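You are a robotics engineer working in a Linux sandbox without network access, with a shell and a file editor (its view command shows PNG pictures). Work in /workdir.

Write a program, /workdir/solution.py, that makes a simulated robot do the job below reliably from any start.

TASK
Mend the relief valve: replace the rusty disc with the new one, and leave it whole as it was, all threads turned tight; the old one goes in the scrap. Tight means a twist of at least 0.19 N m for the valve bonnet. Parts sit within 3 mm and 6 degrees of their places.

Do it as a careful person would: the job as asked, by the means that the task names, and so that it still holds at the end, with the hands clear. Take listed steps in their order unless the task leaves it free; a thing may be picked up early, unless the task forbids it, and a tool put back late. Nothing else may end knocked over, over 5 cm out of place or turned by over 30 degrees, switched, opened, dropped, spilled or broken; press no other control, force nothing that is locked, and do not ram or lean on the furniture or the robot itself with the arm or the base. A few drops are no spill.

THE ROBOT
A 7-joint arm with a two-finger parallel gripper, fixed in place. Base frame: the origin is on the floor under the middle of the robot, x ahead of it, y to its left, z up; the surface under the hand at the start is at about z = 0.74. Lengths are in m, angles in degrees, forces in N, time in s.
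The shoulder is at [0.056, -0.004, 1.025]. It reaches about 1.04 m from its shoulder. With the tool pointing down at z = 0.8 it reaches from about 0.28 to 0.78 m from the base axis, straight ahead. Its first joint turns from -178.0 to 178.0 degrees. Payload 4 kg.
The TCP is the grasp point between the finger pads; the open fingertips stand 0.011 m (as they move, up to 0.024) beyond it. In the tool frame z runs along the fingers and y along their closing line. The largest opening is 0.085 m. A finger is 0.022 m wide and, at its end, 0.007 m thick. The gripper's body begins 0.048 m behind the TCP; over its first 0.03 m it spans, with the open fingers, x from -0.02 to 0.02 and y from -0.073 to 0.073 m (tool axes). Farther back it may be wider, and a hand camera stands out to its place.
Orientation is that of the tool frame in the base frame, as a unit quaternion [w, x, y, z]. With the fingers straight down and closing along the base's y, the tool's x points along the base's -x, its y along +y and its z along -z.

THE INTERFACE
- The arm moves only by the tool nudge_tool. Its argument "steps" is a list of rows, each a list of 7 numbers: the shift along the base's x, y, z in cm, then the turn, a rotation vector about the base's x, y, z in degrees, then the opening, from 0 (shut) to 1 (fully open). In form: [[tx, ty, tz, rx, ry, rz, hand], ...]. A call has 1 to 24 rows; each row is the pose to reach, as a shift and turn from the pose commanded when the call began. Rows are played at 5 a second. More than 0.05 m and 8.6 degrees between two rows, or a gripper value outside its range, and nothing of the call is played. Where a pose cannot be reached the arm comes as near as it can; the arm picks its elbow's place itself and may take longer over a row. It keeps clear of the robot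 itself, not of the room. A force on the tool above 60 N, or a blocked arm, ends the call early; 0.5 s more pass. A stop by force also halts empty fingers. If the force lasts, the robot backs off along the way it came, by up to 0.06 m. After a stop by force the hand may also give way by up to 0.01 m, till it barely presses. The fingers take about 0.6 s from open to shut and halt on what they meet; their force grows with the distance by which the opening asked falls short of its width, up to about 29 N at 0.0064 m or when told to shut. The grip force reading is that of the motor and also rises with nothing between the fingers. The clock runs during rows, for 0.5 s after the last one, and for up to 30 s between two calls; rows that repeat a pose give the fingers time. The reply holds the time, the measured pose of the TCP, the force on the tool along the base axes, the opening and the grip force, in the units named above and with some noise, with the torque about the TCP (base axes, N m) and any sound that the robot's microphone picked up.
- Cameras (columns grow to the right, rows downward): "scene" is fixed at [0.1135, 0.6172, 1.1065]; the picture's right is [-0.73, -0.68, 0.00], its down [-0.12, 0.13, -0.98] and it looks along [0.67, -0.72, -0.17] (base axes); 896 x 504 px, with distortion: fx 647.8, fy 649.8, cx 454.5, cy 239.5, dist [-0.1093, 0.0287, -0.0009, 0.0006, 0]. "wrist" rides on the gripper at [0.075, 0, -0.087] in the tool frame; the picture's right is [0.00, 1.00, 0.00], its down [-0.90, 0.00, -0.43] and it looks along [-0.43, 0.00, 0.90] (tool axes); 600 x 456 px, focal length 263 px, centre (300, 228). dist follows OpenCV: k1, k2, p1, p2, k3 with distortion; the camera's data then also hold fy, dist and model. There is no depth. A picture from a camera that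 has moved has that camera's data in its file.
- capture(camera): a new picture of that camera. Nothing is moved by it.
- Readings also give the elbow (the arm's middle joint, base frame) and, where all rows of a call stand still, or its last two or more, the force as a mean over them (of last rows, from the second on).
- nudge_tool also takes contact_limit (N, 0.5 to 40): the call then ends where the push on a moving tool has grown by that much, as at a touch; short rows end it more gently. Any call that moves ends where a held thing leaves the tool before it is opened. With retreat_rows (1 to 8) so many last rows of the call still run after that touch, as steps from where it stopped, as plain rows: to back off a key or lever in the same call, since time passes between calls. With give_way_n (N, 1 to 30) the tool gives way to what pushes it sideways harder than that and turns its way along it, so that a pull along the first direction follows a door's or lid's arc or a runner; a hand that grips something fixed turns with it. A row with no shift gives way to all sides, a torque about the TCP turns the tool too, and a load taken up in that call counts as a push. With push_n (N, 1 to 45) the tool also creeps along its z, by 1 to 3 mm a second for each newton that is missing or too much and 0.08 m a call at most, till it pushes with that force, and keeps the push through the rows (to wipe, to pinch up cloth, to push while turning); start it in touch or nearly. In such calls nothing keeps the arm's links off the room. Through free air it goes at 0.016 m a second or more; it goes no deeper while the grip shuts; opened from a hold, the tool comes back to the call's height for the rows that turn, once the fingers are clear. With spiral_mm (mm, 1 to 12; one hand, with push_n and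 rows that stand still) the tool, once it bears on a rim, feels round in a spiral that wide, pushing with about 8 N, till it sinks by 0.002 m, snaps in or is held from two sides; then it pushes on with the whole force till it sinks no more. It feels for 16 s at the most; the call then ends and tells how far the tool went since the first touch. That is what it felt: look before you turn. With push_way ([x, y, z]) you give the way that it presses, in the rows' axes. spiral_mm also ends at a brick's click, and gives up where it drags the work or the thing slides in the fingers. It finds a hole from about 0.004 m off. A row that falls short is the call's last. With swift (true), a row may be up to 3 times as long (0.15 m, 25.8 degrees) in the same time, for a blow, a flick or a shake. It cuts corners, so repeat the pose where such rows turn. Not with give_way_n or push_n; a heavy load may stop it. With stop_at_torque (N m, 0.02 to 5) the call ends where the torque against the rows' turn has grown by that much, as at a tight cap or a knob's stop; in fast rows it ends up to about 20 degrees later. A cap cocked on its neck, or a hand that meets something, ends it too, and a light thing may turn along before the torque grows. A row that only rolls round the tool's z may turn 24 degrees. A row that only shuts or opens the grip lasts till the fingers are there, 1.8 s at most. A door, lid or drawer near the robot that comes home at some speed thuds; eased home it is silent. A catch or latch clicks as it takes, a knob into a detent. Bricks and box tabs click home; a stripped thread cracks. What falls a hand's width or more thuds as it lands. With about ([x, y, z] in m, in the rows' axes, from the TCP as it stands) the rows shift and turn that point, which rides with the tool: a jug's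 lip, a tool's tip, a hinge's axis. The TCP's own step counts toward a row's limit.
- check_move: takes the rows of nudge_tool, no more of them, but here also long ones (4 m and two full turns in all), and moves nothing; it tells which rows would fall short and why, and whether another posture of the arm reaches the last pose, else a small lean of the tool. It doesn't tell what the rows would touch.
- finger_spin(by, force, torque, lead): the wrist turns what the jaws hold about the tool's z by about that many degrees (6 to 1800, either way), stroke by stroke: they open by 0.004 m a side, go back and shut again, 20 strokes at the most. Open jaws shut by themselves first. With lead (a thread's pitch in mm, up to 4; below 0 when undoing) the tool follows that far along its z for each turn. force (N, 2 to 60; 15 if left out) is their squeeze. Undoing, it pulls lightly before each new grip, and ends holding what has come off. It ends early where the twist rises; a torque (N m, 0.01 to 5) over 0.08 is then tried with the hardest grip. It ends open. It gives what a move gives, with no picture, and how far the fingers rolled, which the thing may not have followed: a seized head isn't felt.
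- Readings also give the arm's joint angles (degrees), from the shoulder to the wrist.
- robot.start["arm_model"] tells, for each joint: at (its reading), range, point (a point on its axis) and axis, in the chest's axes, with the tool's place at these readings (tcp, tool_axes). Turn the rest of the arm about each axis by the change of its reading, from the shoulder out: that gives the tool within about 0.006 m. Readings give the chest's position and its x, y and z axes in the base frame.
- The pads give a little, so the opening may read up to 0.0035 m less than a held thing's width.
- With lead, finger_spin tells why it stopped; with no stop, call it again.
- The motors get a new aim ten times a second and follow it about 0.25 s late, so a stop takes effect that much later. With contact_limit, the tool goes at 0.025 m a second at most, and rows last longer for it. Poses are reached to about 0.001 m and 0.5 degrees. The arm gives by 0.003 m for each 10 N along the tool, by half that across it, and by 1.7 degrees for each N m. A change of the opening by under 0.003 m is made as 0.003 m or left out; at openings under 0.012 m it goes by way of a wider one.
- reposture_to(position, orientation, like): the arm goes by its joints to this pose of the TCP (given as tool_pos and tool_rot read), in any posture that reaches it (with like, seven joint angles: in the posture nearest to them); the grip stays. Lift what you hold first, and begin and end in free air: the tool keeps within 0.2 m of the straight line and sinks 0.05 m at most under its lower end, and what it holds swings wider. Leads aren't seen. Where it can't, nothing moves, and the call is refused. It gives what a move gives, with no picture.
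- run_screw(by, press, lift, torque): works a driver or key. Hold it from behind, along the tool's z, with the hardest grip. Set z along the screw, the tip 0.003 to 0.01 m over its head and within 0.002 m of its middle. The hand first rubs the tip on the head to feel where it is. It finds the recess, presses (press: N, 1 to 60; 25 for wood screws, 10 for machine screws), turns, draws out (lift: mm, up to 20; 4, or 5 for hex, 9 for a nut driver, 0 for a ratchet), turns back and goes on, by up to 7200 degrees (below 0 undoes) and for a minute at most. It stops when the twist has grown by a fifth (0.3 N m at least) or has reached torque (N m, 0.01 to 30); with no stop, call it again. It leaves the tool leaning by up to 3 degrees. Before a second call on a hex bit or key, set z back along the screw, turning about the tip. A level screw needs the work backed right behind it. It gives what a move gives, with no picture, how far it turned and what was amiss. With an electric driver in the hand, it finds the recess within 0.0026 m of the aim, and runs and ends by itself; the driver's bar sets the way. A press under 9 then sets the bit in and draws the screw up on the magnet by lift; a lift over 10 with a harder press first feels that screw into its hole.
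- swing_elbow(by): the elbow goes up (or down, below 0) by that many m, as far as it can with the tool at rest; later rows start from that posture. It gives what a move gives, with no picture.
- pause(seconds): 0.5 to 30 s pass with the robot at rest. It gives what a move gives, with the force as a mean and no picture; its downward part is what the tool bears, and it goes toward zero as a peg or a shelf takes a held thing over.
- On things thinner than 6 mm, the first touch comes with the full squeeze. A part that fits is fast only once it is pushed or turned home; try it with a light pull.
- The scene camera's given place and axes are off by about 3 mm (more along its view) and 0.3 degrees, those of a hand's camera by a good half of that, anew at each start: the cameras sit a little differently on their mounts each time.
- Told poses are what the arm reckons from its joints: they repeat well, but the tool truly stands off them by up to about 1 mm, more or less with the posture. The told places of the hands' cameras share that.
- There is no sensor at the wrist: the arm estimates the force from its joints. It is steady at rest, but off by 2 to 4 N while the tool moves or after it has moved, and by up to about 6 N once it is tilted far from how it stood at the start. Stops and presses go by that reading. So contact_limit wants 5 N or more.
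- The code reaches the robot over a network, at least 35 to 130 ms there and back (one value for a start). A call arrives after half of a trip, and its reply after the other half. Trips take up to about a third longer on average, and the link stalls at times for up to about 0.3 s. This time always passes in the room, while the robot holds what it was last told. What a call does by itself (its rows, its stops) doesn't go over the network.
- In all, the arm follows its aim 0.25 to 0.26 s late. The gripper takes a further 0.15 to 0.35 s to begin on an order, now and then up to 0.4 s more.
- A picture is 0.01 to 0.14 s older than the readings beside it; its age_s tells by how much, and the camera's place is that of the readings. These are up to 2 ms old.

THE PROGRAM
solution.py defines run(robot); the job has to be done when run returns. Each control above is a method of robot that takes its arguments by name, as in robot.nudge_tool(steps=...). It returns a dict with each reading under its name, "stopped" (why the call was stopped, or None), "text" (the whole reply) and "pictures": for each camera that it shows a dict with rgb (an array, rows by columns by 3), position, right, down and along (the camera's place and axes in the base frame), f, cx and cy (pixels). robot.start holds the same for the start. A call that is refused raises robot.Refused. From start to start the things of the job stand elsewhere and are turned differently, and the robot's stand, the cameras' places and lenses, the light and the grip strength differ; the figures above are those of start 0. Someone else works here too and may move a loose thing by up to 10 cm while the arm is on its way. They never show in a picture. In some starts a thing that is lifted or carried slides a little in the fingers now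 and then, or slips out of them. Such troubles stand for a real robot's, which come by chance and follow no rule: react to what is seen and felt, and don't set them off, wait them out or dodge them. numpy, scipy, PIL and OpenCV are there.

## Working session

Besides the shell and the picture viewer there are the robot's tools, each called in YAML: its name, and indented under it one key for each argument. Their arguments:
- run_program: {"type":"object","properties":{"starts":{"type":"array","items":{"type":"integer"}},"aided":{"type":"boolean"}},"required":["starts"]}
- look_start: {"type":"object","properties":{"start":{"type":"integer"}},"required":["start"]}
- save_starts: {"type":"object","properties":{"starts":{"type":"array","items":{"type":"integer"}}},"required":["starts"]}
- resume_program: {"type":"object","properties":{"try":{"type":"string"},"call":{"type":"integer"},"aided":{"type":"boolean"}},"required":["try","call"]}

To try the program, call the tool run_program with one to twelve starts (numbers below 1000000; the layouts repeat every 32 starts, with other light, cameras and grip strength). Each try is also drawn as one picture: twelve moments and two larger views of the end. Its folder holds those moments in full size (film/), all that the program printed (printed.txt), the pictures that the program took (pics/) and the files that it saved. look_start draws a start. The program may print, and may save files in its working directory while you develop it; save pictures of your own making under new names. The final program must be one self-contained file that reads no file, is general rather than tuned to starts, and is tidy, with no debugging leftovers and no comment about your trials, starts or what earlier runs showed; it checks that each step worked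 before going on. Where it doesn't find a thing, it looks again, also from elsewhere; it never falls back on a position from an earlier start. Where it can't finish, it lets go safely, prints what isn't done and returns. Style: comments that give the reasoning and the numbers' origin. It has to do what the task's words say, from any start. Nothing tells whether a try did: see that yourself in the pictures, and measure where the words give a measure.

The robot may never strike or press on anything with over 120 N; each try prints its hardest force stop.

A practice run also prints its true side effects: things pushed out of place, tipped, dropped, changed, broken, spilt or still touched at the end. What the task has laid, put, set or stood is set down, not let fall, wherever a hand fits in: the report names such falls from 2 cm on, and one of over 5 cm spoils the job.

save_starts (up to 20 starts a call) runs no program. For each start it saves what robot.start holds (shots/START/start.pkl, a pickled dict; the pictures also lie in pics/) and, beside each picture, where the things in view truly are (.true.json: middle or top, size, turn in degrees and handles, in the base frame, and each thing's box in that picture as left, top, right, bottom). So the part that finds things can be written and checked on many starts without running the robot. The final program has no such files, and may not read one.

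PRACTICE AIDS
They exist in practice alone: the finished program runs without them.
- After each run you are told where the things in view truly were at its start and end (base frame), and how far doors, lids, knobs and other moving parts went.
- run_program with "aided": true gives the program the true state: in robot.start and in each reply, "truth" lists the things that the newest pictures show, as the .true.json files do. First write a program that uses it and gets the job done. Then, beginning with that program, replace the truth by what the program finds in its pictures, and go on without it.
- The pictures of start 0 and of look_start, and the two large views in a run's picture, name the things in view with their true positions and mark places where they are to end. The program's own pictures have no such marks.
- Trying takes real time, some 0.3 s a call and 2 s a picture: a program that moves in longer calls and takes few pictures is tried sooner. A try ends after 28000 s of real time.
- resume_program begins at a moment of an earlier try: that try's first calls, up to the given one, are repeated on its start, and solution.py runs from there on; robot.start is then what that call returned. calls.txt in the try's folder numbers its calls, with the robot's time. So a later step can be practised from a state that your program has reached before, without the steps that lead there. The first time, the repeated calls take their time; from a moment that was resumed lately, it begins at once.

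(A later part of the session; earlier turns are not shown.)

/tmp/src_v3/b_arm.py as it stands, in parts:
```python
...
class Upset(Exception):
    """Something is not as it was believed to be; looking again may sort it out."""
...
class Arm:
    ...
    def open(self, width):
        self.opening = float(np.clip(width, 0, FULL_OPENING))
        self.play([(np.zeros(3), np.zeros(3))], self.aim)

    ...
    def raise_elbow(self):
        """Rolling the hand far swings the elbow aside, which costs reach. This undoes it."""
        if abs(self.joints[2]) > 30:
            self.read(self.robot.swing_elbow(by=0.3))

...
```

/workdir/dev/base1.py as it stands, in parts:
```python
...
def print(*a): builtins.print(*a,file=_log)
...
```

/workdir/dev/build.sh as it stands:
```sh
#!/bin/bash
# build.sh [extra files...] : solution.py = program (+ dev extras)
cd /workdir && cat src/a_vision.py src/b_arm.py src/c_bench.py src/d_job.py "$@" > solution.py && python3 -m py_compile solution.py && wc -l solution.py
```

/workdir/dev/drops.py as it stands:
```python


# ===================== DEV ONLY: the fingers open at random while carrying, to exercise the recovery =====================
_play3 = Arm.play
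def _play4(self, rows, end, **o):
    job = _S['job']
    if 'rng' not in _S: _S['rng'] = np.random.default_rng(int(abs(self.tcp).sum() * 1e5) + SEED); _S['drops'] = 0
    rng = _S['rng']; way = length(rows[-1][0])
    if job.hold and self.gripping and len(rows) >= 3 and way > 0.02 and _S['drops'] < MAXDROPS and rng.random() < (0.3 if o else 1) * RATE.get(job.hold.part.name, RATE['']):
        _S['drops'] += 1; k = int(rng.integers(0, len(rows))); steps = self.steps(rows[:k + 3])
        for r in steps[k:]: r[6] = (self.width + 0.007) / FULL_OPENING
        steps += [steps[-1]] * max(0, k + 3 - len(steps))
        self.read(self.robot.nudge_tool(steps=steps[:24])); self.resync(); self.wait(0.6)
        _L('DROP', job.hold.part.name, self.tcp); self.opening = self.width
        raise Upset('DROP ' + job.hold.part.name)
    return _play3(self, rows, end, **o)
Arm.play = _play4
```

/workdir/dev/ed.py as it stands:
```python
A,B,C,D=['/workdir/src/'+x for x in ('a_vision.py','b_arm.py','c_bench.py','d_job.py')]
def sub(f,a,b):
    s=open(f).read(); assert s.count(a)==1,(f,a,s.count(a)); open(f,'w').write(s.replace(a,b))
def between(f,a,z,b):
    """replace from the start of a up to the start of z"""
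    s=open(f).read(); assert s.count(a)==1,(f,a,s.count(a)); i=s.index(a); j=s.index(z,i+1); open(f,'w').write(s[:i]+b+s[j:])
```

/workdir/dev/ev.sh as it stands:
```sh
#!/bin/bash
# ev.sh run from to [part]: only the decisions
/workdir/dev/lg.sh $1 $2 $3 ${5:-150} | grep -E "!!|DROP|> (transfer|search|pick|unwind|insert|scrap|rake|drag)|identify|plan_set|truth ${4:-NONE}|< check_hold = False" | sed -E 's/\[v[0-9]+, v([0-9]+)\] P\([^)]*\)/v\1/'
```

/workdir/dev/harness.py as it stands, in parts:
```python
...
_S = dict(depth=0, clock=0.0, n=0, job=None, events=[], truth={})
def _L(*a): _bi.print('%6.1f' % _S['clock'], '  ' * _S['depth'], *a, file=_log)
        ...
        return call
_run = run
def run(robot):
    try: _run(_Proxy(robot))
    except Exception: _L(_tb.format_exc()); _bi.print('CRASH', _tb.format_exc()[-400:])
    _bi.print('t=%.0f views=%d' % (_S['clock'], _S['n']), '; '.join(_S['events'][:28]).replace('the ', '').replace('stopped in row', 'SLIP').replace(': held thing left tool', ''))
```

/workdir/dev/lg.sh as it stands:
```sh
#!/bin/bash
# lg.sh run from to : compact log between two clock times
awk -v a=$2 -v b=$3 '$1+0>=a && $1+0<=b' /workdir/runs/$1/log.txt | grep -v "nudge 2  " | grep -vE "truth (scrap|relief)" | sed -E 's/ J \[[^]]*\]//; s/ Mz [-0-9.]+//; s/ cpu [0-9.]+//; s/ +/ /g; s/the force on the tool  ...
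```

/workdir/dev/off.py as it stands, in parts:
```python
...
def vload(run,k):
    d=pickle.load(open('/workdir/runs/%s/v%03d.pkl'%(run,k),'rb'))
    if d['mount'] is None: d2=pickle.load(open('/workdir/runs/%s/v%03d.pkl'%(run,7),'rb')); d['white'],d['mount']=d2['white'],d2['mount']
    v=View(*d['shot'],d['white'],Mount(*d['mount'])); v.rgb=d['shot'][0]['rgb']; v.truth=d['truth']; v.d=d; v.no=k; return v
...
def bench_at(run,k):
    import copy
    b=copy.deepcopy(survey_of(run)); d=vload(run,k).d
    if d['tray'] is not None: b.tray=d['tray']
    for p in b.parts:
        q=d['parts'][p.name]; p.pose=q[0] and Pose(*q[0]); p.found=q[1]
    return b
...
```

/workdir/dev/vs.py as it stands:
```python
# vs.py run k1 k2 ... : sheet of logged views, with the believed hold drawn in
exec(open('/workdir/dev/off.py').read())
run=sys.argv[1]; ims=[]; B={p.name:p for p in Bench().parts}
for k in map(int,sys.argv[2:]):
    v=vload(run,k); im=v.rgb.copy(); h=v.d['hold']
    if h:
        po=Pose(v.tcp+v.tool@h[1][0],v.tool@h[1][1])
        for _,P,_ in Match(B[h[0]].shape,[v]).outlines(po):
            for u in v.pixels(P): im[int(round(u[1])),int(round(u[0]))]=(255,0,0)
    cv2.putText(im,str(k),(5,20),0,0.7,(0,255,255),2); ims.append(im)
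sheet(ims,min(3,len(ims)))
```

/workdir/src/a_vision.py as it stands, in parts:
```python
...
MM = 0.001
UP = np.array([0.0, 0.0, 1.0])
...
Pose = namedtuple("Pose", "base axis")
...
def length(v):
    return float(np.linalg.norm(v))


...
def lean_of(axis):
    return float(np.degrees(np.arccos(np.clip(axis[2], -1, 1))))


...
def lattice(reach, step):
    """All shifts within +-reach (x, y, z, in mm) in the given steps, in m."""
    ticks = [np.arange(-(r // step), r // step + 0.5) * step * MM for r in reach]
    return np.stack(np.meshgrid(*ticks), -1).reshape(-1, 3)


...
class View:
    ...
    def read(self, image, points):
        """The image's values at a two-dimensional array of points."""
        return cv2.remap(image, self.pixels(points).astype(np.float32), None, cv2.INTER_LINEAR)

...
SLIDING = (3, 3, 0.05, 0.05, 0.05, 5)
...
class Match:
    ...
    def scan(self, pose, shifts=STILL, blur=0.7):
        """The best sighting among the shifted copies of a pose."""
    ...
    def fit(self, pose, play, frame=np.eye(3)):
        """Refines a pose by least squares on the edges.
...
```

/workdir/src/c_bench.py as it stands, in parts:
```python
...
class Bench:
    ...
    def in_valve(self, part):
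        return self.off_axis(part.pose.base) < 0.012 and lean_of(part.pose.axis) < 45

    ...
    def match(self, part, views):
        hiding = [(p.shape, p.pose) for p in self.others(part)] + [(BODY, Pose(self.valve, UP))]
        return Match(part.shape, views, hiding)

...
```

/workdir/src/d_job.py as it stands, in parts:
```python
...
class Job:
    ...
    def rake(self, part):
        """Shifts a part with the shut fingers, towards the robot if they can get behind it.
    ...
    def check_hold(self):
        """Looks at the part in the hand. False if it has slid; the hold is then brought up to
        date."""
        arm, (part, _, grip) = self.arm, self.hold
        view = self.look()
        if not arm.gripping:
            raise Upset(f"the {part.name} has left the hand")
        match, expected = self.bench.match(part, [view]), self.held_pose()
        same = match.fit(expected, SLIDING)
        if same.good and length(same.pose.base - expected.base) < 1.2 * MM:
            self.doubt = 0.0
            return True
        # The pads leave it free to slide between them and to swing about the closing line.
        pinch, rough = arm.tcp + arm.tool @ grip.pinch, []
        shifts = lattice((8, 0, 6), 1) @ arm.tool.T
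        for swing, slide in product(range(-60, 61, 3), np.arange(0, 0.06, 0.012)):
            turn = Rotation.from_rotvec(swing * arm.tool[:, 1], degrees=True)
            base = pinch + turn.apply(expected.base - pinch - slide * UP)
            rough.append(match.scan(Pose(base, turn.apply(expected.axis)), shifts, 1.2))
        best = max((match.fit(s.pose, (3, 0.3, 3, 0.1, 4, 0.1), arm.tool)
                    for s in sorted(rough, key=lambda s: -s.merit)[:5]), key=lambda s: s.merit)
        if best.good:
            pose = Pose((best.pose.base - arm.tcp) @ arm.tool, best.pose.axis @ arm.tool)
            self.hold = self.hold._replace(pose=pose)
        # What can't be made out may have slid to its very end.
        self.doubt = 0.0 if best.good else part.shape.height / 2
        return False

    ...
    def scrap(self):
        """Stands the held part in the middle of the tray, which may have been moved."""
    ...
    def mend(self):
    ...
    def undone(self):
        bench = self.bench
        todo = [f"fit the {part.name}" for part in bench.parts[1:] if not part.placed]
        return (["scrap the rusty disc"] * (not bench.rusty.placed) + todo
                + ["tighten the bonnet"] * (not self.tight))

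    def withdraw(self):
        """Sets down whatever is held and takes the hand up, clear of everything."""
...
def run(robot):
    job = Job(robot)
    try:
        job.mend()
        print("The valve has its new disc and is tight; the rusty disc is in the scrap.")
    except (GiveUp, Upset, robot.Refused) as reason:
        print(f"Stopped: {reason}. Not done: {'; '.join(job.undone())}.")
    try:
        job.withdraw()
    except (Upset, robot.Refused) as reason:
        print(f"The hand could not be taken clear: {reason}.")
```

```bash
cd /workdir && dev/lg.sh 016_start26 510 580 200 | grep -v "^ *[0-9.]* *\. nudge [0-9]*  " | head -80; grep -m3 "truth valve bonnet" runs/016_start26/log.txt; grep -m1 "find_valve" runs/016_start26/log.txt
```

```text
 510.7 . nudge 1 [0.6905, -0.1105, 0.8154] F [0.9, 0.2, 0.1] w 0.0292
 510.7 < let_go = rusty disc
 511.7 truth rusty disc [0.69, -0.11, 0.796] 0
 511.7 view 85 [ 0.6905 -0.1105 0.8154] w 0.0292
 511.7 fit [v85] S(P([ 0.6898 -0.1103 0.744 ] lean 0.0 az 71) e0.76 c0.91 n208 m7.4) moved [-0.2 0.1 -0. ]
 511.7 < set_down = rusty disc
 511.7 > transfer new disc valve
 511.7 < can_visit H([0.5686 0.0369 0.8112] 4 0.0) = True
 511.7 > pick new disc G(yaw 4 tilt 0 pinch [0. 0. 6.2] spare 22)
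 511.7 > approach new disc G(yaw 4 tilt 0 pinch [0. 0. 6.2] spare 22)
 513.0 . nudge 1 [0.6905, -0.1105, 0.8154] F [0.9, 0.2, 0.1] w 0.0292
 513.0 > travel H([0.5686 0.0369 0.8812] 4 0.0)
 514.3 . nudge 3 [0.6907, -0.1108, 0.906] F [-0.3, 0.0, -1.6] w 0.0292
 516.2 . nudge 7 [0.568, 0.0371, 0.9016] F [1.2, -0.4, -0.5] w 0.0292
 517.0 . nudge 1 [0.5682, 0.0368, 0.8809] F [-0.8, 0.7, 1.0] w 0.0292
 518.0 view 86 [0.5682 0.0368 0.8813] w 0.0292
 518.0 fit [v86] S(P([0.5686 0.0368 0.74 ] lean 0.0 az 68) e0.70 c0.92 n125 m5.2) moved [0. 0. 0.]
 518.9 . nudge 1 [0.5682, 0.0368, 0.8812] F [-0.7, 0.6, 1.0] w 0.0292
 522.3 . nudge 14 G [0.5683, 0.0372, 0.8141] F [0.5, 0.9, 0.9] w 0.0289
 523.3 view 87 [0.5686 0.0372 0.8146] w 0.0289
 523.3 fit [v87] S(P([0.5689 0.0368 0.74 ] lean 0.0 az 75) e0.69 c0.93 n202 m6.6) moved [-0.3 -0. 0. ]
 524.6 . nudge 3 G [0.5689, 0.0369, 0.8109] F [-0.4, 0.0, 0.4] w 0.0289
 525.7 . nudge 1 [0.5688, 0.0369, 0.8108] F [-0.3, -0.1, 0.4] w 0.0067
 526.8 view 88 [0.5688 0.0369 0.8108] w 0.0067
 526.8 fit [v88] S(P([0.5687 0.0367 0.74 ] lean 0.1 az -82) e0.75 c0.83 n103 m4.7) moved [-0.2 -0.4 0. ]
 528.3 . nudge 4 [0.5689, 0.0365, 0.8213] F [0.0, -0.5, -2.6] w 0.0067
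 528.3 > insert
 528.3 > travel H([0.6489 0.1552 0.8883] 18 -0.3)
 529.5 . nudge 3 [0.5694, 0.0368, 0.8563] F [-1.3, 0.1, -1.7] w 0.0067
 532.0 . nudge 10 [0.649, 0.1557, 0.9021] F [-0.8, -1.5, -2.0] w 0.0067
 532.7 . nudge 1 [0.6486, 0.1545, 0.8879] F [-0.6, 0.2, 0.4] w 0.0067
 532.7 > check_hold
 533.8 truth new disc [0.649, 0.154, 0.869] 0
 533.8 view 89 [0.6487 0.1545 0.8883] w 0.0067
 533.8 fit [v89] S(P([0.6483 0.154 0.8175] lean 0.3 az 27) e0.76 c0.80 n101 m4.5) moved [-0.1 -0. 0. ]
 533.8 < check_hold = True
 536.6 . nudge 11 G [0.6793, 0.1999, 0.8881] F [-1.9, -0.7, -1.7] w 0.0067
 536.6 > check_hold
 537.7 truth new disc [0.679, 0.2, 0.869] 0
 537.7 view 90 [0.6792 0.1999 0.8887] w 0.0067
 537.7 fit [v90] S(P([0.6787 0.1994 0.8179] lean 0.3 az 26) e0.68 c0.82 n101 m4.0) moved [-0.2 0. 0. ]
 537.7 < check_hold = True
 538.6 . nudge 1 [0.68, 0.2008, 0.888] F [-1.5, -0.4, -0.6] w 0.0067
 543.5 . nudge 22 G [0.6806, 0.2005, 0.8601] F [-1.8, -0.6, 5.3] w 0.0067
 545.0 . nudge 3 G [0.6804, 0.2005, 0.8602] F [-1.1, 0.0, 1.2] w 0.0067 stopped in row 3: TOUCH
 546.8 . nudge 6 G [0.6797, 0.2008, 0.8602] F [-0.6, -0.5, 1.7] w 0.0067 stopped in row 6: TOUCH
 546.8 > check_hold
 547.8 truth new disc [0.68, 0.2, 0.836] 0
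 547.8 view 91 [0.6799 0.2009 0.8602] w 0.0067
 547.8 fit [v91] S(P([0.6803 0.2009 0.7894] lean 0.1 az 87) e0.44 c0.78 n103 m1.9) moved [ 0.4 0.5 -0. ]
 547.8 < check_hold = True
 548.7 . nudge 1 [0.68, 0.2008, 0.8632] F [0.0, -0.3, -2.1] w 0.0067
 549.5 . nudge 1 [0.6799, 0.2008, 0.863] F [0.0, -0.3, -2.2] w 0.0067
 551.2 . nudge 8 G [0.6797, 0.2003, 0.8602] F [0.7, -0.7, 1.0] w 0.0067 stopped in row 6: TOUCH
 552.8 . nudge 6 G [0.6797, 0.2003, 0.8602] F [0.7, -0.8, 1.2] w 0.0067 stopped in row 5: TOUCH
 553.5 . nudge 1 [0.6795, 0.2001, 0.863] F [0.6, -0.8, -1.5] w 0.0067
 554.3 . nudge 1 [0.6793, 0.2007, 0.8623] F [1.7, -1.1, -1.1] w 0.0067
 556.2 . nudge 8 G [0.6797, 0.2007, 0.8601] F [0.7, -0.4, 0.9] w 0.0067 stopped in row 7: TOUCH
 557.8 . nudge 5 G [0.6796, 0.2007, 0.8601] F [0.8, -0.4, 0.8] w 0.0067 stopped in row 5: TOUCH
 558.6 . nudge 1 [0.6792, 0.2007, 0.8628] F [0.6, -0.8, -2.3] w 0.0067
 559.3 . nudge 1 [0.6791, 0.2003, 0.8628] F [1.2, 0.8, -2.0] w 0.0067
 561.3 . nudge 8 G [0.6798, 0.2003, 0.8599] F [0.6, 0.6, -0.1] w 0.0067 stopped in row 7: TOUCH
 563.0 . nudge 6 G [0.6793, 0.2002, 0.86] F [1.0, 0.3, 0.1] w 0.0067 stopped in row 6: TOUCH
 563.8 . nudge 1 [0.6784, 0.2002, 0.8628] F [0.3, -0.5, -2.9] w 0.0067
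 564.5 . nudge 1 [0.6793, 0.1995, 0.8629] F [-0.8, -0.1, -2.3] w 0.0067
 566.4 . nudge 8 G [0.6802, 0.1996, 0.86] F [-0.3, 0.1, 0.3] w 0.0067 stopped in row 7: TOUCH
 568.1 . nudge 6 G [0.68, 0.1996, 0.86] F [-0.4, 0.1, 0.9] w 0.0067 stopped in row 6: TOUCH
 568.9 . nudge 1 [0.6795, 0.1988, 0.8631] F [-0.6, 0.3, -1.6] w 0.0067
 569.6 . nudge 1 [0.6803, 0.1998, 0.8624] F [-1.8, -0.4, -0.3] w 0.0067
 571.6 . nudge 8 G [0.6809, 0.2005, 0.8599] F [0.0, -0.4, 0.8] w 0.0067 stopped in row 7: TOUCH
 573.3 . nudge 6 G [0.6808, 0.2005, 0.8599] F [-0.1, -0.4, 0.9] w 0.0067 stopped in row 6: TOUCH
 574.0 . nudge 1 [0.6809, 0.2005, 0.8628] F [-0.2, -0.2, -1.5] w 0.0067
 574.8 . nudge 1 [0.6808, 0.2004, 0.8626] F [-0.1, -0.2, -1.5] w 0.0067
 576.6 . nudge 8 G [0.68, 0.201, 0.8599] F [0.1, -0.3, 0.6] w 0.0067 stopped in row 7: TOUCH
 578.3 . nudge 6 G [0.6799, 0.2009, 0.8599] F [0.0, -0.4, 0.4] w 0.0067 stopped in row 5: TOUCH
 579.2 . nudge 1 [0.6806, 0.201, 0.8625] F [-0.3, -0.4, -2.0] w 0.0067
 580.0 . nudge 1 [0.6801, 0.2011, 0.8625] F [0.5, -0.9, -1.7] w 0.0067
  10.2       truth valve bonnet [0.68, 0.2, 0.858] 0
 119.7           truth valve bonnet [0.68, 0.2, 0.862] 0
 133.3             truth valve bonnet [0.68, 0.2, 0.956] 0
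  21.1    < find_valve [v1, v2, v3, v4] = [0.6802 0.2006 0.74  ] cpu 0.5
```

```bash
cd /workdir && cat > /tmp/t14.py <<'E'
exec(open('/workdir/dev/off.py').read())
TNM={'spring':'valve spring','upper spring plate':'spring plate','lower spring plate':'spring plate','bonnet':'valve bonnet'}
n=0
for run in sys.argv[1:]:
    txt=open('runs/%s/log.txt'%run).read()
    for m in re.finditer(r'> check_hold\n(?:.*\n)*?.*view (\d+)(?:.*\n)*?.*< check_hold = (\w+)',txt):
        k=int(m.group(1))
        if m.group(2)!='True': continue
        v=vload(run,k); b=bench_at(run,k); h=v.d['hold']
        if not h: continue
        p=[p for p in b.parts if p.name==h[0]][0]; e=Pose(v.tcp+v.tool@h[1][0],v.tool@h[1][1]); M=b.match(p,[v])
        same=M.fit(e,SLIDING); low=M.fit(M.scan(e,np.outer(np.arange(3,12,0.5)*MM,-UP)).pose,(0.5,0.5,0.5,0.05,0.05,5))
        T=[t for t in v.truth if t['name']==TNM.get(p.name,p.name)]; c=e.base+p.shape.height/2*e.axis
        t=min(T,key=lambda t:length(c-t['centre'])) if T else None
        dz=(t['centre'][2]-c[2])*1e3 if t and length(c-t['centre'])<0.02 else np.nan
        n+=1
        if low.merit>0.8*same.merit or abs(dz)>2: print(run,k,p.name,'same %.2f %.1f low %.2f %.1f drop %.1f true dz %.1f'%(same.edges,same.merit,low.edges,low.merit,(low.pose.base-e.base)[2]*1e3,dz),flush=True)
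print(n)
E
(python3 /tmp/t14.py 016_start26 016_start17 016_start23 016_start24 014_start5 > /tmp/o1.txt 2>&1 & python3 /tmp/t14.py 014_start12 014_start13 014_start14 014_start15 014_start16 015_start20 015_start21 > /tmp/o2.txt 2>&1; wait); cat /tmp/o1.txt /tmp/o2.txt
```

```text
016_start26 37 spindle guide same 0.67 6.6 low 0.59 5.6 drop -2.3 true dz 0.1
016_start26 76 rusty disc same 0.67 4.1 low 0.55 3.5 drop -2.7 true dz -0.1
016_start26 91 new disc same 0.44 1.9 low 0.61 3.0 drop -4.9 true dz -4.7
016_start26 92 new disc same 0.50 2.4 low 0.73 4.4 drop -4.3 true dz -4.8
016_start26 94 new disc same 0.80 5.3 low 0.69 3.9 drop -2.6 true dz -2.4
016_start26 95 new disc same 0.82 5.4 low 0.68 3.7 drop -2.6 true dz -2.3
016_start26 107 new disc same 0.35 1.9 low 0.35 1.8 drop -5.3 true dz 4.4
016_start26 110 new disc same 0.40 2.1 low 0.43 2.3 drop -4.5 true dz nan
016_start26 126 new disc same 0.58 4.4 low 0.54 4.0 drop -2.8 true dz -0.4
016_start26 127 new disc same 0.59 4.6 low 0.56 4.1 drop -2.9 true dz -0.5
016_start26 135 new disc same 0.58 3.7 low 0.56 3.6 drop -2.7 true dz -0.4
016_start26 143 new disc same 0.57 4.7 low 0.50 3.8 drop -3.0 true dz -0.0
016_start26 152 new disc same 0.57 3.7 low 0.57 3.6 drop -2.6 true dz 0.4
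016_start17 49 rusty disc same 0.54 3.0 low 0.48 2.6 drop -2.8 true dz nan
016_start17 52 rusty disc same 0.65 4.0 low 0.57 3.5 drop -2.7 true dz nan
016_start17 57 new disc same 0.79 4.1 low 0.69 3.5 drop -2.8 true dz nan
016_start17 58 new disc same 0.73 3.4 low 0.63 2.9 drop -2.8 true dz 0.4
016_start23 20 upper spring plate same 0.56 4.3 low 0.49 3.5 drop -2.7 true dz -0.4
016_start23 44 rusty disc same 0.65 3.7 low 0.58 3.2 drop -2.9 true dz -0.0
016_start23 55 rusty disc same 0.67 3.8 low 0.65 3.1 drop -3.1 true dz 1.0
016_start23 95 new disc same 0.48 2.9 low 0.48 3.3 drop -5.0 true dz 4.7
016_start23 115 new disc same 0.53 3.4 low 0.55 3.7 drop -5.6 true dz 3.5
016_start23 116 new disc same 0.48 3.0 low 0.55 3.5 drop -5.8 true dz 2.4
016_start23 129 new disc same 0.65 4.6 low 0.50 2.8 drop -3.1 true dz 2.5
016_start23 147 lower spring plate same 0.45 3.7 low 0.43 3.4 drop -2.6 true dz -0.0
016_start23 158 upper spring plate same 0.51 3.7 low 0.51 3.6 drop -2.7 true dz 0.5
016_start23 159 upper spring plate same 0.53 4.0 low 0.48 3.3 drop -2.7 true dz 0.2
016_start24 30 lower spring plate same 0.53 4.5 low 0.48 3.9 drop -2.5 true dz nan
016_start24 42 rusty disc same 0.61 3.6 low 0.54 3.3 drop -2.9 true dz nan
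016_start24 45 rusty disc same 0.67 4.0 low 0.63 3.9 drop -2.8 true dz nan
016_start24 59 new disc same 0.75 3.7 low 0.74 3.9 drop -2.3 true dz nan
016_start24 76 spindle guide same 0.69 6.8 low 0.63 5.9 drop -2.3 true dz nan
014_start5 42 rusty disc same 0.56 3.2 low 0.49 2.8 drop -2.8 true dz nan
014_start5 45 rusty disc same 0.65 4.0 low 0.55 3.4 drop -2.7 true dz nan
157
014_start12 42 rusty disc same 0.58 3.5 low 0.53 3.1 drop -2.6 true dz 0.6
014_start12 45 rusty disc same 0.65 4.1 low 0.56 3.7 drop -2.7 true dz nan
014_start14 37 spindle guide same 0.67 6.2 low 0.59 5.0 drop -2.3 true dz -0.2
014_start14 42 rusty disc same 0.62 3.7 low 0.51 3.0 drop -2.8 true dz 0.6
014_start14 56 spindle guide same 0.69 6.7 low 0.61 5.6 drop -2.1 true dz 0.6
014_start15 37 spindle guide same 0.69 7.1 low 0.61 5.8 drop -2.4 true dz nan
014_start15 45 rusty disc same 0.68 4.1 low 0.58 3.3 drop -3.0 true dz nan
014_start15 50 new disc same 0.76 4.5 low 0.71 4.2 drop -2.8 true dz 0.5
014_start15 51 new disc same 0.64 3.7 low 0.67 4.1 drop -2.6 true dz nan
014_start15 56 spindle guide same 0.67 6.8 low 0.59 5.5 drop -2.4 true dz nan
014_start15 74 upper spring plate same 0.57 4.4 low 0.54 4.0 drop -2.4 true dz 0.1
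014_start15 75 upper spring plate same 0.55 4.1 low 0.49 3.5 drop -2.5 true dz 0.3
014_start16 34 spring same 0.48 2.1 low 0.22 0.1 drop -8.6 true dz 4.2
014_start16 35 spring same 0.43 1.8 low 0.19 -0.1 drop -8.4 true dz 3.3
014_start16 52 rusty disc same 0.57 3.2 low 0.50 3.0 drop -3.0 true dz nan
014_start16 55 rusty disc same 0.69 4.0 low 0.61 3.8 drop -2.7 true dz nan
014_start16 60 new disc same 0.77 4.0 low 0.65 3.3 drop -3.0 true dz nan
014_start16 61 new disc same 0.67 3.6 low 0.71 3.8 drop -2.8 true dz nan
014_start16 71 spindle guide same 0.68 5.7 low 0.65 5.2 drop -2.6 true dz -0.4
014_start16 72 spindle guide same 0.62 5.0 low 0.58 4.5 drop -2.7 true dz 0.6
014_start16 83 spring same 0.39 2.1 low 0.42 2.6 drop -2.9 true dz 1.0
014_start16 84 spring same 0.39 2.0 low 0.39 2.2 drop -2.9 true dz 0.8
014_start16 89 upper spring plate same 0.57 4.4 low 0.57 4.5 drop -2.6 true dz -0.3
014_start16 90 upper spring plate same 0.60 4.8 low 0.59 4.7 drop -2.5 true dz 0.3
015_start20 56 rusty disc same 0.59 3.7 low 0.52 3.0 drop -2.7 true dz -0.2
015_start20 59 rusty disc same 0.61 3.8 low 0.56 3.5 drop -2.6 true dz 0.3
015_start20 64 new disc same 0.71 4.0 low 0.61 3.2 drop -2.9 true dz nan
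015_start20 73 spindle guide same 0.60 5.6 low 0.52 4.5 drop -2.3 true dz -0.1
015_start20 74 spindle guide same 0.66 6.5 low 0.60 5.6 drop -2.1 true dz nan
015_start21 49 rusty disc same 0.62 3.5 low 0.55 3.1 drop -2.7 true dz nan
015_start21 88 upper spring plate same 0.58 5.4 low 0.60 5.7 drop -2.6 true dz 0.3
159
```

```bash
cd /workdir && python3 - <<'E'
s=open('/tmp/t14.py').read()
s=s.replace("low=M.fit(M.scan(e,np.outer(np.arange(3,12,0.5)*MM,-UP)).pose,(0.5,0.5,0.5,0.05,0.05,5))","low=M.scan(e,lattice((0.5,0.5,13),0.5)-17*MM*UP)")
s=s.replace("if low.merit>0.8*same.merit or abs(dz)>2","if low.merit>0.8*same.merit")
open('/tmp/t14.py','w').write(s)
E
(python3 /tmp/t14.py 016_start26 016_start17 016_start23 016_start24 014_start5 015_start13 015_start17 > /tmp/o1.txt 2>&1 & python3 /tmp/t14.py 014_start12 014_start13 014_start14 014_start15 014_start16 015_start20 015_start21 015_start18 > /tmp/o2.txt 2>&1; wait); cat /tmp/o1.txt /tmp/o2.txt
```

```text
016_start26 91 new disc same 0.44 1.9 low 0.57 3.0 drop -5.0 true dz -4.7
016_start26 92 new disc same 0.50 2.4 low 0.72 4.4 drop -4.0 true dz -4.8
016_start26 107 new disc same 0.35 1.9 low 0.32 1.5 drop -5.5 true dz 4.4
016_start26 110 new disc same 0.40 2.1 low 0.44 2.4 drop -4.0 true dz nan
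016_start26 135 new disc same 0.58 3.7 low 0.51 3.1 drop -4.0 true dz -0.4
016_start17 49 rusty disc same 0.54 3.0 low 0.47 2.4 drop -5.0 true dz nan
016_start23 44 rusty disc same 0.65 3.7 low 0.55 3.0 drop -4.0 true dz -0.0
016_start23 47 rusty disc same 0.69 3.6 low 0.60 3.3 drop -4.0 true dz -0.2
016_start23 55 rusty disc same 0.67 3.8 low 0.58 3.3 drop -4.0 true dz 1.0
016_start23 66 rusty disc same 0.67 3.8 low 0.59 3.2 drop -4.0 true dz 0.5
016_start23 95 new disc same 0.48 2.9 low 0.51 3.5 drop -6.0 true dz 4.7
016_start23 115 new disc same 0.53 3.4 low 0.55 3.6 drop -5.5 true dz 3.5
016_start23 116 new disc same 0.48 3.0 low 0.57 3.8 drop -6.0 true dz 2.4
016_start24 42 rusty disc same 0.61 3.6 low 0.54 3.1 drop -4.0 true dz nan
016_start24 45 rusty disc same 0.67 4.0 low 0.57 3.4 drop -4.0 true dz nan
015_start13 42 rusty disc same 0.59 3.5 low 0.48 3.1 drop -4.0 true dz nan
015_start13 45 rusty disc same 0.61 3.4 low 0.51 3.1 drop -4.0 true dz 0.2
015_start13 62 rusty disc same 0.61 3.5 low 0.54 2.9 drop -4.0 true dz 0.8
015_start17 23 bonnet same 0.39 3.0 low 0.38 2.8 drop -4.0 true dz -2.1
189
014_start15 50 new disc same 0.76 4.5 low 0.63 3.8 drop -4.0 true dz 0.5
014_start15 51 new disc same 0.64 3.7 low 0.57 3.2 drop -4.0 true dz nan
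014_start16 52 rusty disc same 0.57 3.2 low 0.49 2.7 drop -4.0 true dz nan
014_start16 55 rusty disc same 0.69 4.0 low 0.59 3.7 drop -4.0 true dz nan
014_start16 60 new disc same 0.77 4.0 low 0.62 3.3 drop -4.0 true dz nan
014_start16 61 new disc same 0.67 3.6 low 0.55 3.0 drop -4.0 true dz nan
014_start16 71 spindle guide same 0.68 5.7 low 0.60 4.8 drop -4.0 true dz -0.4
014_start16 72 spindle guide same 0.62 5.0 low 0.56 4.3 drop -4.0 true dz 0.6
014_start16 83 spring same 0.39 2.1 low 0.36 1.9 drop -4.0 true dz 1.0
014_start16 84 spring same 0.39 2.0 low 0.35 1.8 drop -4.0 true dz 0.8
014_start16 90 upper spring plate same 0.60 4.8 low 0.52 3.9 drop -4.0 true dz 0.3
015_start20 59 rusty disc same 0.61 3.8 low 0.52 3.1 drop -4.0 true dz 0.3
015_start21 49 rusty disc same 0.62 3.5 low 0.52 2.8 drop -4.5 true dz nan
015_start21 88 upper spring plate same 0.58 5.4 low 0.59 5.6 drop -4.0 true dz 0.3
185
```

```bash
cd /workdir && cat > /tmp/e.py <<'E'
exec(open('/workdir/dev/ed.py').read())
sub(D,'''        same = match.fit(expected, SLIDING)
        if same.good and length(same.pose.base - expected.base) < 1.2 * MM:
''','''        same = match.fit(expected, SLIDING)
        # A stem's sides still agree when it has slid along them, so lower poses are compared.
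        lower = match.scan(expected, lattice((0.5, 0.5, 13), 0.5) - 17 * MM * UP)
        if (same.good and length(same.pose.base - expected.base) < 1.2 * MM
                and lower.merit < 1.3 * same.merit):
''')
between(D,'def run(robot):','''        print(f"The hand could not''','''def run(robot):
    job = Job(robot)
    try:
        job.mend()
        print("The valve has its new disc and is tight; the rusty disc is in the scrap.")
    except Exception as reason:  # whatever it was, the hand still has to let go safely
        print(f"Stopped: {reason}. Not done: {'; '.join(job.undone())}.")
    try:
        job.withdraw()
    except (Upset, robot.Refused) as reason:
''')
H='/workdir/dev/harness.py'
sub(H,'''_run = run
''','''_mend = Job.mend
def _mend2(self):
    try: _mend(self)
    except Exception as e:
        if not isinstance(e, (Upset, GiveUp)): _L(_tb.format_exc()); _bi.print('CRASH', _tb.format_exc()[-600:])
        raise
Job.mend = _mend2
_run = run
''')
E
python3 /tmp/e.py; cat >> dev/drops.py <<'E'
_choose = Job.choose
def _choose2(self, part, offers):
    if RAKE and not self.bench.in_valve(part) and lean_of(part.pose.axis) > 30 and part.name not in _S.setdefault('raked', set()):
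        _S['raked'].add(part.name); self.arm.raise_elbow(); self.rake(part); raise Upset('RAKED ' + part.name)
    return _choose(self, part, offers)
Job.choose = _choose2
E
cat > /tmp/cfg.py <<'E'
SEED, MAXDROPS, RATE, RAKE = 2, 6, {'': 0.12, 'bonnet': 0.2, 'new disc': 0.15, 'rusty disc': 0.15}, True
E
dev/build.sh dev/harness.py dev/drops.py /tmp/cfg.py
```

```text
2035 solution.py
```

run_program:
  starts: [22,25,27,28,29,30]
  aided: true

```text
start 22: the program ran to its end; ended at 1202 s after 793 calls; force stops 0; side effects: none; picture: runs/017_start22/film.png
truly, at the start (base frame, m): new disc middle [0.703, 0.153, 0.792], turned 77.0 degrees; valve bonnet middle [0.68, 0.05, 0.858], turned -90.0 degrees; scrap top [0.69, -0.26, 0.744], turned -90.0 degrees
truly, at the end (base frame, m): 
Stopped: the rusty disc was not found. Not done: scrap the rusty disc; fit the new disc; fit the spindle guide; fit the lower spring plate; fit the spring; fit the upper spring plate; fit the bonnet; tighten the bonnet.
t=1202 views=174 269 DROP spindle guide; 311 fingers did not close on rusty disc; 337 rusty disc is not where it was; 362 rusty disc is not where it was; 443 rusty disc is not where it was; 479 rusty disc is not where it was; 515 rusty disc is not where it was; 570 rusty disc is out of reach; 1190 rusty disc was not found

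start 25: the program ran to its end; ended at 1403 s after 1130 calls; force stops 0; side effects: none; picture: runs/017_start25/film.png
truly, at the start (base frame, m): new disc middle [0.629, -0.087, 0.792], turned 163.0 degrees; valve bonnet middle [0.68, 0.05, 0.858], turned -90.0 degrees; scrap top [0.69, -0.26, 0.744], turned -90.0 degrees; scrap tray middle [0.69, -0.26, 0.755], turned -90.0 degrees
truly, at the end (base frame, m): valve bonnet middle [0.68, 0.05, 0.858], turned -84.0 degrees; rusty disc middle [0.69, -0.26, 0.796], turned -116.0 degrees; scrap top [0.69, -0.26, 0.744], turned -90.0 degrees; relief valve leaflet middle [0.987, -0.078, 0.873], turned -86.0 degrees; scrap tray middle [0.69, -0.26, 0.755], turned -90.0 degrees
The valve has its new disc and is tight; the rusty disc is in the scrap.
t=1403 views=213 250 DROP spindle guide; 365 SLIP 1; ; 406 DROP spindle guide; 492 SLIP 7; ; 527 RAKED lower spring plate; 697 part met nothing where it should bear; 710 part met nothing where it should bear; 724 part met nothing where it should bear; 734 DROP lower spring plate; 782 DROP lower spring plate; 831 lower spring plate is not where it was; 892 DROP lower spring plate; 941 DROP lower spring plate; 974 lower spring plate is not where it was

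start 27: the program ran to its end; ended at 1635 s after 1191 calls; force stops 0; side effects: none; picture: runs/017_start27/film.png
truly, at the start (base frame, m): new disc middle [0.565, 0.102, 0.792], turned -5.0 degrees; valve bonnet middle [0.68, 0.05, 0.858], turned -90.0 degrees; scrap top [0.69, -0.26, 0.744], turned -90.0 degrees
truly, at the end (base frame, m): valve bonnet middle [0.68, 0.05, 0.858], turned -166.0 degrees; rusty disc middle [0.691, -0.262, 0.795], turned -116.0 degrees; scrap top [0.69, -0.26, 0.744], turned -90.0 degrees; relief valve leaflet middle [0.958, -0.056, 0.873], turned -73.0 degrees; scrap tray middle [0.69, -0.26, 0.755], turned -90.0 degrees
The valve has its new disc and is tight; the rusty disc is in the scrap.
t=1635 views=237 134 DROP bonnet; 207 SLIP 5; ; 504 DROP spring; 545 DROP spring; 583 RAKED spring; 646 DROP spring; 710 spring is not where it was; 790 SLIP 7; ; 914 DROP bonnet; 953 RAKED bonnet; 1064 bonnet is not where it was; 1112 bonnet is not where it was; 1157 bonnet can't be gripped where it lies; 1418 DROP bonnet; 1463 SLIP 5;

start 28: the program ran to its end; ended at 4943 s after 3034 calls; force stops 0; side effects: none; picture: runs/017_start28/film.png
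truly, at the start (base frame, m): new disc middle [0.681, 0.047, 0.792], turned 28.0 degrees; valve bonnet middle [0.68, 0.15, 0.858], turned -90.0 degrees; scrap top [0.69, -0.16, 0.744], turned -90.0 degrees
truly, at the end (base frame, m): new disc middle [0.681, 0.047, 0.792], turned 28.0 degrees; spindle guide middle [0.511, 0.251, 0.753], turned -74.0 degrees; spring plate middle [0.553, 0.0, 0.747], turned -106.0 degrees; valve spring middle [0.669, 0.295, 0.759], turned -58.0 degrees; spring plate middle [0.592, 0.261, 0.747], turned -77.0 degrees; valve bonnet middle [0.576, 0.129, 0.8], turned -68.0 degrees; rusty disc middle [0.768, -0.004, 0.749], turned 166.0 degrees; relief valve leaflet middle [0.933, 0.176, 0.873], turned -97.0 degrees; scrap tray middle [0.69, -0.16, 0.755], turned -90.0 degrees
Stopped: a pose is out of reach. Not done: scrap the rusty disc; fit the new disc; fit the spindle guide; fit the lower spring plate; fit the spring; fit the upper spring plate; fit the bonnet; tighten the bonnet.
t=4943 views=603 201 SLIP 1; ; 244 DROP lower spring plate; 283 RAKED lower spring plate; 315 lower spring plate is not where it was; 344 lower spring plate is not where it was; 385 a pose is out of reach; 694 DROP rusty disc; 738 RAKED rusty disc; 779 rusty disc can't be gripped where it lies; 819 rusty disc can't be gripped where it lies; 861 rusty disc can't be gripped where it lies; 1011 a pose is out of reach; 1167 rusty disc is out of reach; 1405 rusty disc is out of reach; 1455 a pose is out of reach; 1479 a pose is out of reach; 1602 a pose is out of reach; 1648 a pose is out of reach; 2063 rusty disc can't be gripped where it lies; 2111 rusty disc can't be gripped where it lies; 2154 rusty disc can't be gripped where it lies; 2324 a pose is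 out of reach; 2617 rusty disc can't be gripped where it lies; 2661 rusty disc can't be gripped where it lies; 2709 rusty disc can't be gripped where it lies; 3102 rusty disc can't be gripped where it lies; 3148 rusty disc can't be gripped where it lies; 3192 rusty disc can't be gripped where it lies

start 29: the program ran to its end; ended at 641 s after 468 calls; force stops 0; side effects: none; picture: runs/017_start29/film.png
truly, at the start (base frame, m): new disc middle [0.766, 0.043, 0.792], turned -11.0 degrees; valve bonnet middle [0.68, 0.1, 0.858], turned -90.0 degrees; scrap top [0.69, -0.21, 0.744], turned -90.0 degrees
truly, at the end (base frame, m): new disc middle [0.632, 0.079, 0.781], turned -67.0 degrees; spindle guide middle [0.471, 0.091, 0.753], turned -86.0 degrees; spring plate middle [0.65, 0.24, 0.747], turned -76.0 degrees; valve spring middle [0.541, 0.13, 0.759], turned -84.0 degrees; spring plate middle [0.58, 0.201, 0.747], turned -78.0 degrees; valve bonnet middle [0.581, 0.001, 0.8], turned -79.0 degrees; rusty disc middle [0.687, -0.21, 0.796], turned -117.0 degrees; scrap top [0.69, -0.21, 0.744], turned -90.0 degrees; relief valve leaflet middle [0.957, 0.074, 0.873], turned -87.0 degrees; scrap tray middle [0.69, -0.21, 0.755], turned -90.0 degrees
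Stopped: the new disc was not found. Not done: fit the new disc; fit the spindle guide; fit the lower spring plate; fit the spring; fit the upper spring plate; fit the bonnet; tighten the bonnet.
t=641 views=102 325 DROP new disc; 636 new disc was not found

start 30: the program ran to its end; ended at 1381 s after 1042 calls; force stops 0; side effects: none; picture: runs/017_start30/film.png
truly, at the start (base frame, m): new disc middle [0.533, 0.077, 0.792], turned -125.0 degrees; valve bonnet middle [0.68, 0.15, 0.858], turned -90.0 degrees; scrap top [0.69, -0.16, 0.744], turned -90.0 degrees; scrap tray middle [0.69, -0.16, 0.755], turned -90.0 degrees
truly, at the end (base frame, m): valve bonnet middle [0.68, 0.15, 0.858], turned 19.0 degrees; rusty disc middle [0.691, -0.16, 0.796], turned -118.0 degrees; scrap top [0.69, -0.16, 0.744], turned -90.0 degrees; relief valve leaflet middle [0.889, 0.182, 0.873], turned -87.0 degrees; scrap tray middle [0.69, -0.16, 0.755], turned -90.0 degrees
The valve has its new disc and is tight; the rusty disc is in the scrap.
t=1381 views=198 134 DROP bonnet; 174 RAKED bonnet; 222 bonnet is not where it was; 269 bonnet is not where it was; 416 DROP spring; 454 DROP lower spring plate; 474 lower spring plate is out of reach; 504 lower spring plate is not where it was; 526 lower spring plate is out of reach; 556 lower spring plate is not where it was; 844 DROP spring; 884 RAKED spring; 941 DROP spring; 1106 DROP bonnet; 1221 bonnet has slid in fingers; 1226 SLIP 8: arm was blocked; comma; 1227 SLIP 3;
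```

```bash
cd /workdir; dev/ev.sh 017_start22 250 600 "(spindle|rusty)" | cut -c1-160 | head -70
```

```text
 253.4 < plan_set_aside = H([ 0.5801 -0.1399 0.7821] -15 -0.1)
 268.6 DROP spindle guide [ 0.5814 -0.1398 0.7805]
 268.6 !! Upset set_down DROP spindle guide
 268.6 > recover DROP spindle guide
 273.2 > search spindle guide
 292.3 < identify spindle guide v41 = P([ 0.5811 -0.1398 0.74 ] lean 0.0 az -127)
 292.3 > transfer rusty disc tray
 292.3 > pick rusty disc G(yaw 5 tilt 0 pinch [0. 0. 6.2] spare 22)
 310.6 !! Upset pick the fingers did not close on the rusty disc
 314.9 > search rusty disc
 329.4 < identify rusty disc v47 = P([0.6796 0.0506 0.784 ] lean 0.0 az -20)
 329.4 > transfer rusty disc tray
 329.4 > pick rusty disc G(yaw 5 tilt 0 pinch [0. 0. 6.2] spare 22)
 337.0 !! Upset approach the rusty disc is not where it was
 340.9 > search rusty disc
 355.2 < identify rusty disc v52 = P([0.68 0.0502 0.7869] lean 0.0 az -174)
 355.2 > transfer rusty disc tray
 355.2 > pick rusty disc G(yaw 5 tilt 0 pinch [0. 0. 6.2] spare 22)
 362.4 !! Upset approach the rusty disc is not where it was
 366.5 > search rusty disc
 401.3 < identify rusty disc v59 = None
 413.8 < identify rusty disc v61 = None
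 432.0 < identify rusty disc v65 = P([0.6772 0.048 0.7886] lean 33.4 az 77)
 432.0 > transfer rusty disc tray
 432.0 > pick rusty disc G(yaw 77 tilt 0 pinch [0. 0. 6.2] spare 22)
 442.9 truth spindle guide [0.581, -0.14, 0.753] 0
 442.9 truth rusty disc [0.68, 0.085, 0.828] 49
 442.9 !! Upset approach the rusty disc is not where it was
 446.7 > search rusty disc
 462.8 < identify rusty disc v70 = P([0.677 0.0484 0.7888] lean 31.9 az 74)
 462.8 > transfer rusty disc tray
 462.8 > pick rusty disc G(yaw 74 tilt 0 pinch [0. 0. 6.2] spare 22)
 478.9 !! Upset approach the rusty disc is not where it was
 482.9 > search rusty disc
 498.9 < identify rusty disc v76 = P([0.6773 0.0487 0.79 ] lean 31.9 az 73)
 498.9 > transfer rusty disc tray
 498.9 > pick rusty disc G(yaw 73 tilt 0 pinch [0. 0. 6.2] spare 22)
 514.7 !! Upset approach the rusty disc is not where it was
 518.7 > search rusty disc
 542.9 < identify rusty disc v82 = None
 570.0 < identify rusty disc v86 = P([0.6598 0.0016 0.7554] lean 96.5 az 98)
 570.0 > transfer rusty disc table
 570.0 > rake rusty disc
 570.0 !! OutOfReach rake the rusty disc is out of reach
 576.8 > unwind
 578.5 > search rusty disc
```

```bash
cd /workdir && dev/ev.sh 017_start29 300 440 "new disc" | cut -c1-160 | head -40; dev/lg.sh 017_start29 325 400 | grep -E "candid|view" | head -30
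```

```text
 315.9 > insert
 320.3 truth new disc [0.726, 0.07, 0.869] 0
 324.6 DROP new disc [0.6793 0.1001 0.89 ]
 324.6 !! Upset insert DROP new disc
 324.6 > recover DROP new disc
 328.5 > search new disc
 333.5 truth new disc [0.632, 0.079, 0.781] 140
 374.7 < identify new disc v58 = None
 408.2 < identify new disc v64 = None
 420.1 < identify new disc v66 = None
 333.5 view 51 [0.6225 0.0192 1.0005] w 0.0852
 336.2 view 52 [0.6001 0.1577 1.0011] w 0.0852
 336.2 no more candidates
 344.0 view 53 [0.6912 0.0305 0.9103] w 0.0852
 346.8 view 54 [0.6688 0.1692 0.9104] w 0.0852
 346.8 no more candidates
 357.1 view 55 [ 0.4886 -0.0264 1.0002] w 0.0852
 360.6 view 56 [0.4738 0.1118 1.0004] w 0.0852
 360.6 candidate S(P([0.5778 0.0319 0.7517] lean 94.7 az 1) e0.25 c0.52 n118 m0.3)
 370.4 view 57 [ 0.6103 -0.017 0.8589] w 0.0852
 374.7 view 58 [0.6048 0.0829 0.8592] w 0.0852
 374.7 no more candidates
 382.5 view 59 [0.7139 0.2073 1.0003] w 0.0852
 385.4 view 60 [0.6581 0.3354 1.0002] w 0.0852
 385.4 no more candidates
 392.0 view 61 [0.4569 0.3502 1.0005] w 0.0852
 394.7 view 62 [0.3514 0.4419 1.0005] w 0.0852
 394.7 candidate S(P([0.687 0.0254 0.7598] lean 95.5 az 152) e0.31 c0.89 n55 m0.7)
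```

```bash
cd /workdir && dev/lg.sh 017_start22 292 330 190 | head -60; python3 dev/vs.py 017_start22 42 43 44 45 46 47; cp /tmp/a.png /tmp/b.png; python3 dev/vs.py 017_start29 51 52 53 54 57 58
```

```text
 292.3 view 41 [ 0.5937 -0.0903 0.84 ] w 0.0853
 292.3 < look_at = [v40, v41]
 292.3 fit [v40, v41] S(P([ 0.5811 -0.1398 0.74 ] lean 0.0 az -127) e0.73 c1.00 n387 m10.4) moved [-0.2 0. 0. ]
 292.3 < identify spindle guide [v40, v41] P([ 0.5813 -0.1387 0.74 ] lean 0.0 az 0) = P([ 0.5811 -0.1398 0.74 ] lean 0.0 az -127)
 292.3 > transfer rusty disc tray
 292.3 < can_visit H([0.6796 0.0501 0.8552] 5 0.0) = True
 292.3 > pick rusty disc G(yaw 5 tilt 0 pinch [0. 0. 6.2] spare 22)
 292.3 > approach rusty disc G(yaw 5 tilt 0 pinch [0. 0. 6.2] spare 22)
 298.4 . nudge 1 [0.5937, -0.0904, 0.84] F [1.6, -0.6, 0.8] w 0.0292
 298.4 > travel H([0.6796 0.0501 0.9252] 5 0.0)
 301.2 . nudge 6 [0.6794, 0.05, 0.9035] F [1.9, -1.6, 0.4] w 0.0292
 302.3 view 42 [0.6791 0.0505 0.9035] w 0.0292
 302.3 fit [v42] S(P([0.6801 0.0501 0.784 ] lean 0.0 az 58) e0.56 c0.92 n147 m4.0) moved [-0.1 0. -0. ]
 303.3 . nudge 1 [0.6804, 0.0506, 0.9038] F [2.4, -1.3, -0.3] w 0.0292
 306.7 . nudge 14 G [0.6805, 0.0508, 0.8389] F [1.5, 0.0, 2.8] w 0.0292
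 307.8 view 43 [0.6804 0.0508 0.8389] w 0.0292
 307.8 fit [v43] S(P([0.6785 0.0503 0.784 ] lean 0.0 az -19) e0.55 c0.93 n200 m4.6) moved [0.2 0.2 0. ]
 309.2 . nudge 3 G [0.68, 0.0506, 0.8389] F [3.3, 0.2, 6.3] w 0.0292
 310.6 . nudge 1 [0.6797, 0.0507, 0.8389] F [3.6, 0.2, 7.0] w 0.0108
 310.6 !! Upset pick the fingers did not close on the rusty disc
 310.6 > recover the fingers did not close on the rusty disc
 312.2 . nudge 1 [0.6796, 0.0507, 0.839] F [2.8, 0.7, 0.4] w 0.0227
 314.9 > search rusty disc
 317.3 . nudge 1 [0.6783, 0.05, 0.8776] F [1.2, 0.1, 1.0] w 0.0853
 317.3 > look_at [0.6785 0.0503 0.74 ] 0.2700 0.0700
 317.3 > travel H([ 0.6145 -0.0251 1.0008] 5 15.0)
 318.7 . nudge 4 [0.6137, -0.0247, 0.9788] F [1.2, -1.6, 0.5] w 0.0853
 319.8 view 44 [ 0.6142 -0.0252 0.9793] w 0.0853
 319.8 > travel H([0.6032 0.1144 1.0008] 5 15.0)
 321.7 . nudge 5 [0.6033, 0.1143, 0.9789] F [1.0, -1.1, -0.3] w 0.0853
 322.8 view 45 [0.6033 0.114 0.979 ] w 0.0853
 322.8 < look_at = [v44, v45]
 322.8 candidate S(P([0.6797 0.0512 0.7841] lean 0.4 az -105) e0.50 c0.93 n178 m3.7)
 322.8 > look_at [0.6796 0.051 0.8141] 0.1100 0.0500
 322.8 > travel H([0.6837 0.0012 0.9241] 5 0.0)
 325.6 . nudge 5 [0.6835, 0.0015, 0.9023] F [1.4, 0.4, -0.9] w 0.0853
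 326.7 view 46 [0.6836 0.0008 0.9026] w 0.0853
 326.7 > travel H([0.6755 0.1008 0.9241] 5 0.0)
 328.2 . nudge 4 [0.6757, 0.1009, 0.9027] F [0.5, -0.6, -0.4] w 0.0853
 329.4 view 47 [0.6755 0.1007 0.9024] w 0.0853
 329.4 < look_at = [v46, v47]
 329.4 fit [v46, v47] S(P([0.6796 0.0506 0.784 ] lean 0.0 az -20) e0.53 c0.93 n249 m4.8) moved [-0. 0. 0.]
 329.4 < identify rusty disc [v46, v47] P([0.6797 0.0512 0.7841] lean 0.4 az -105) = P([0.6796 0.0506 0.784 ] lean 0.0 az -20)
 329.4 > transfer rusty disc tray
 329.4 < can_visit H([0.6796 0.0506 0.8552] 5 0.0) = True
 329.4 > pick rusty disc G(yaw 5 tilt 0 pinch [0. 0. 6.2] spare 22)
 329.4 > approach rusty disc G(yaw 5 tilt 0 pinch [0. 0. 6.2] spare 22)
```

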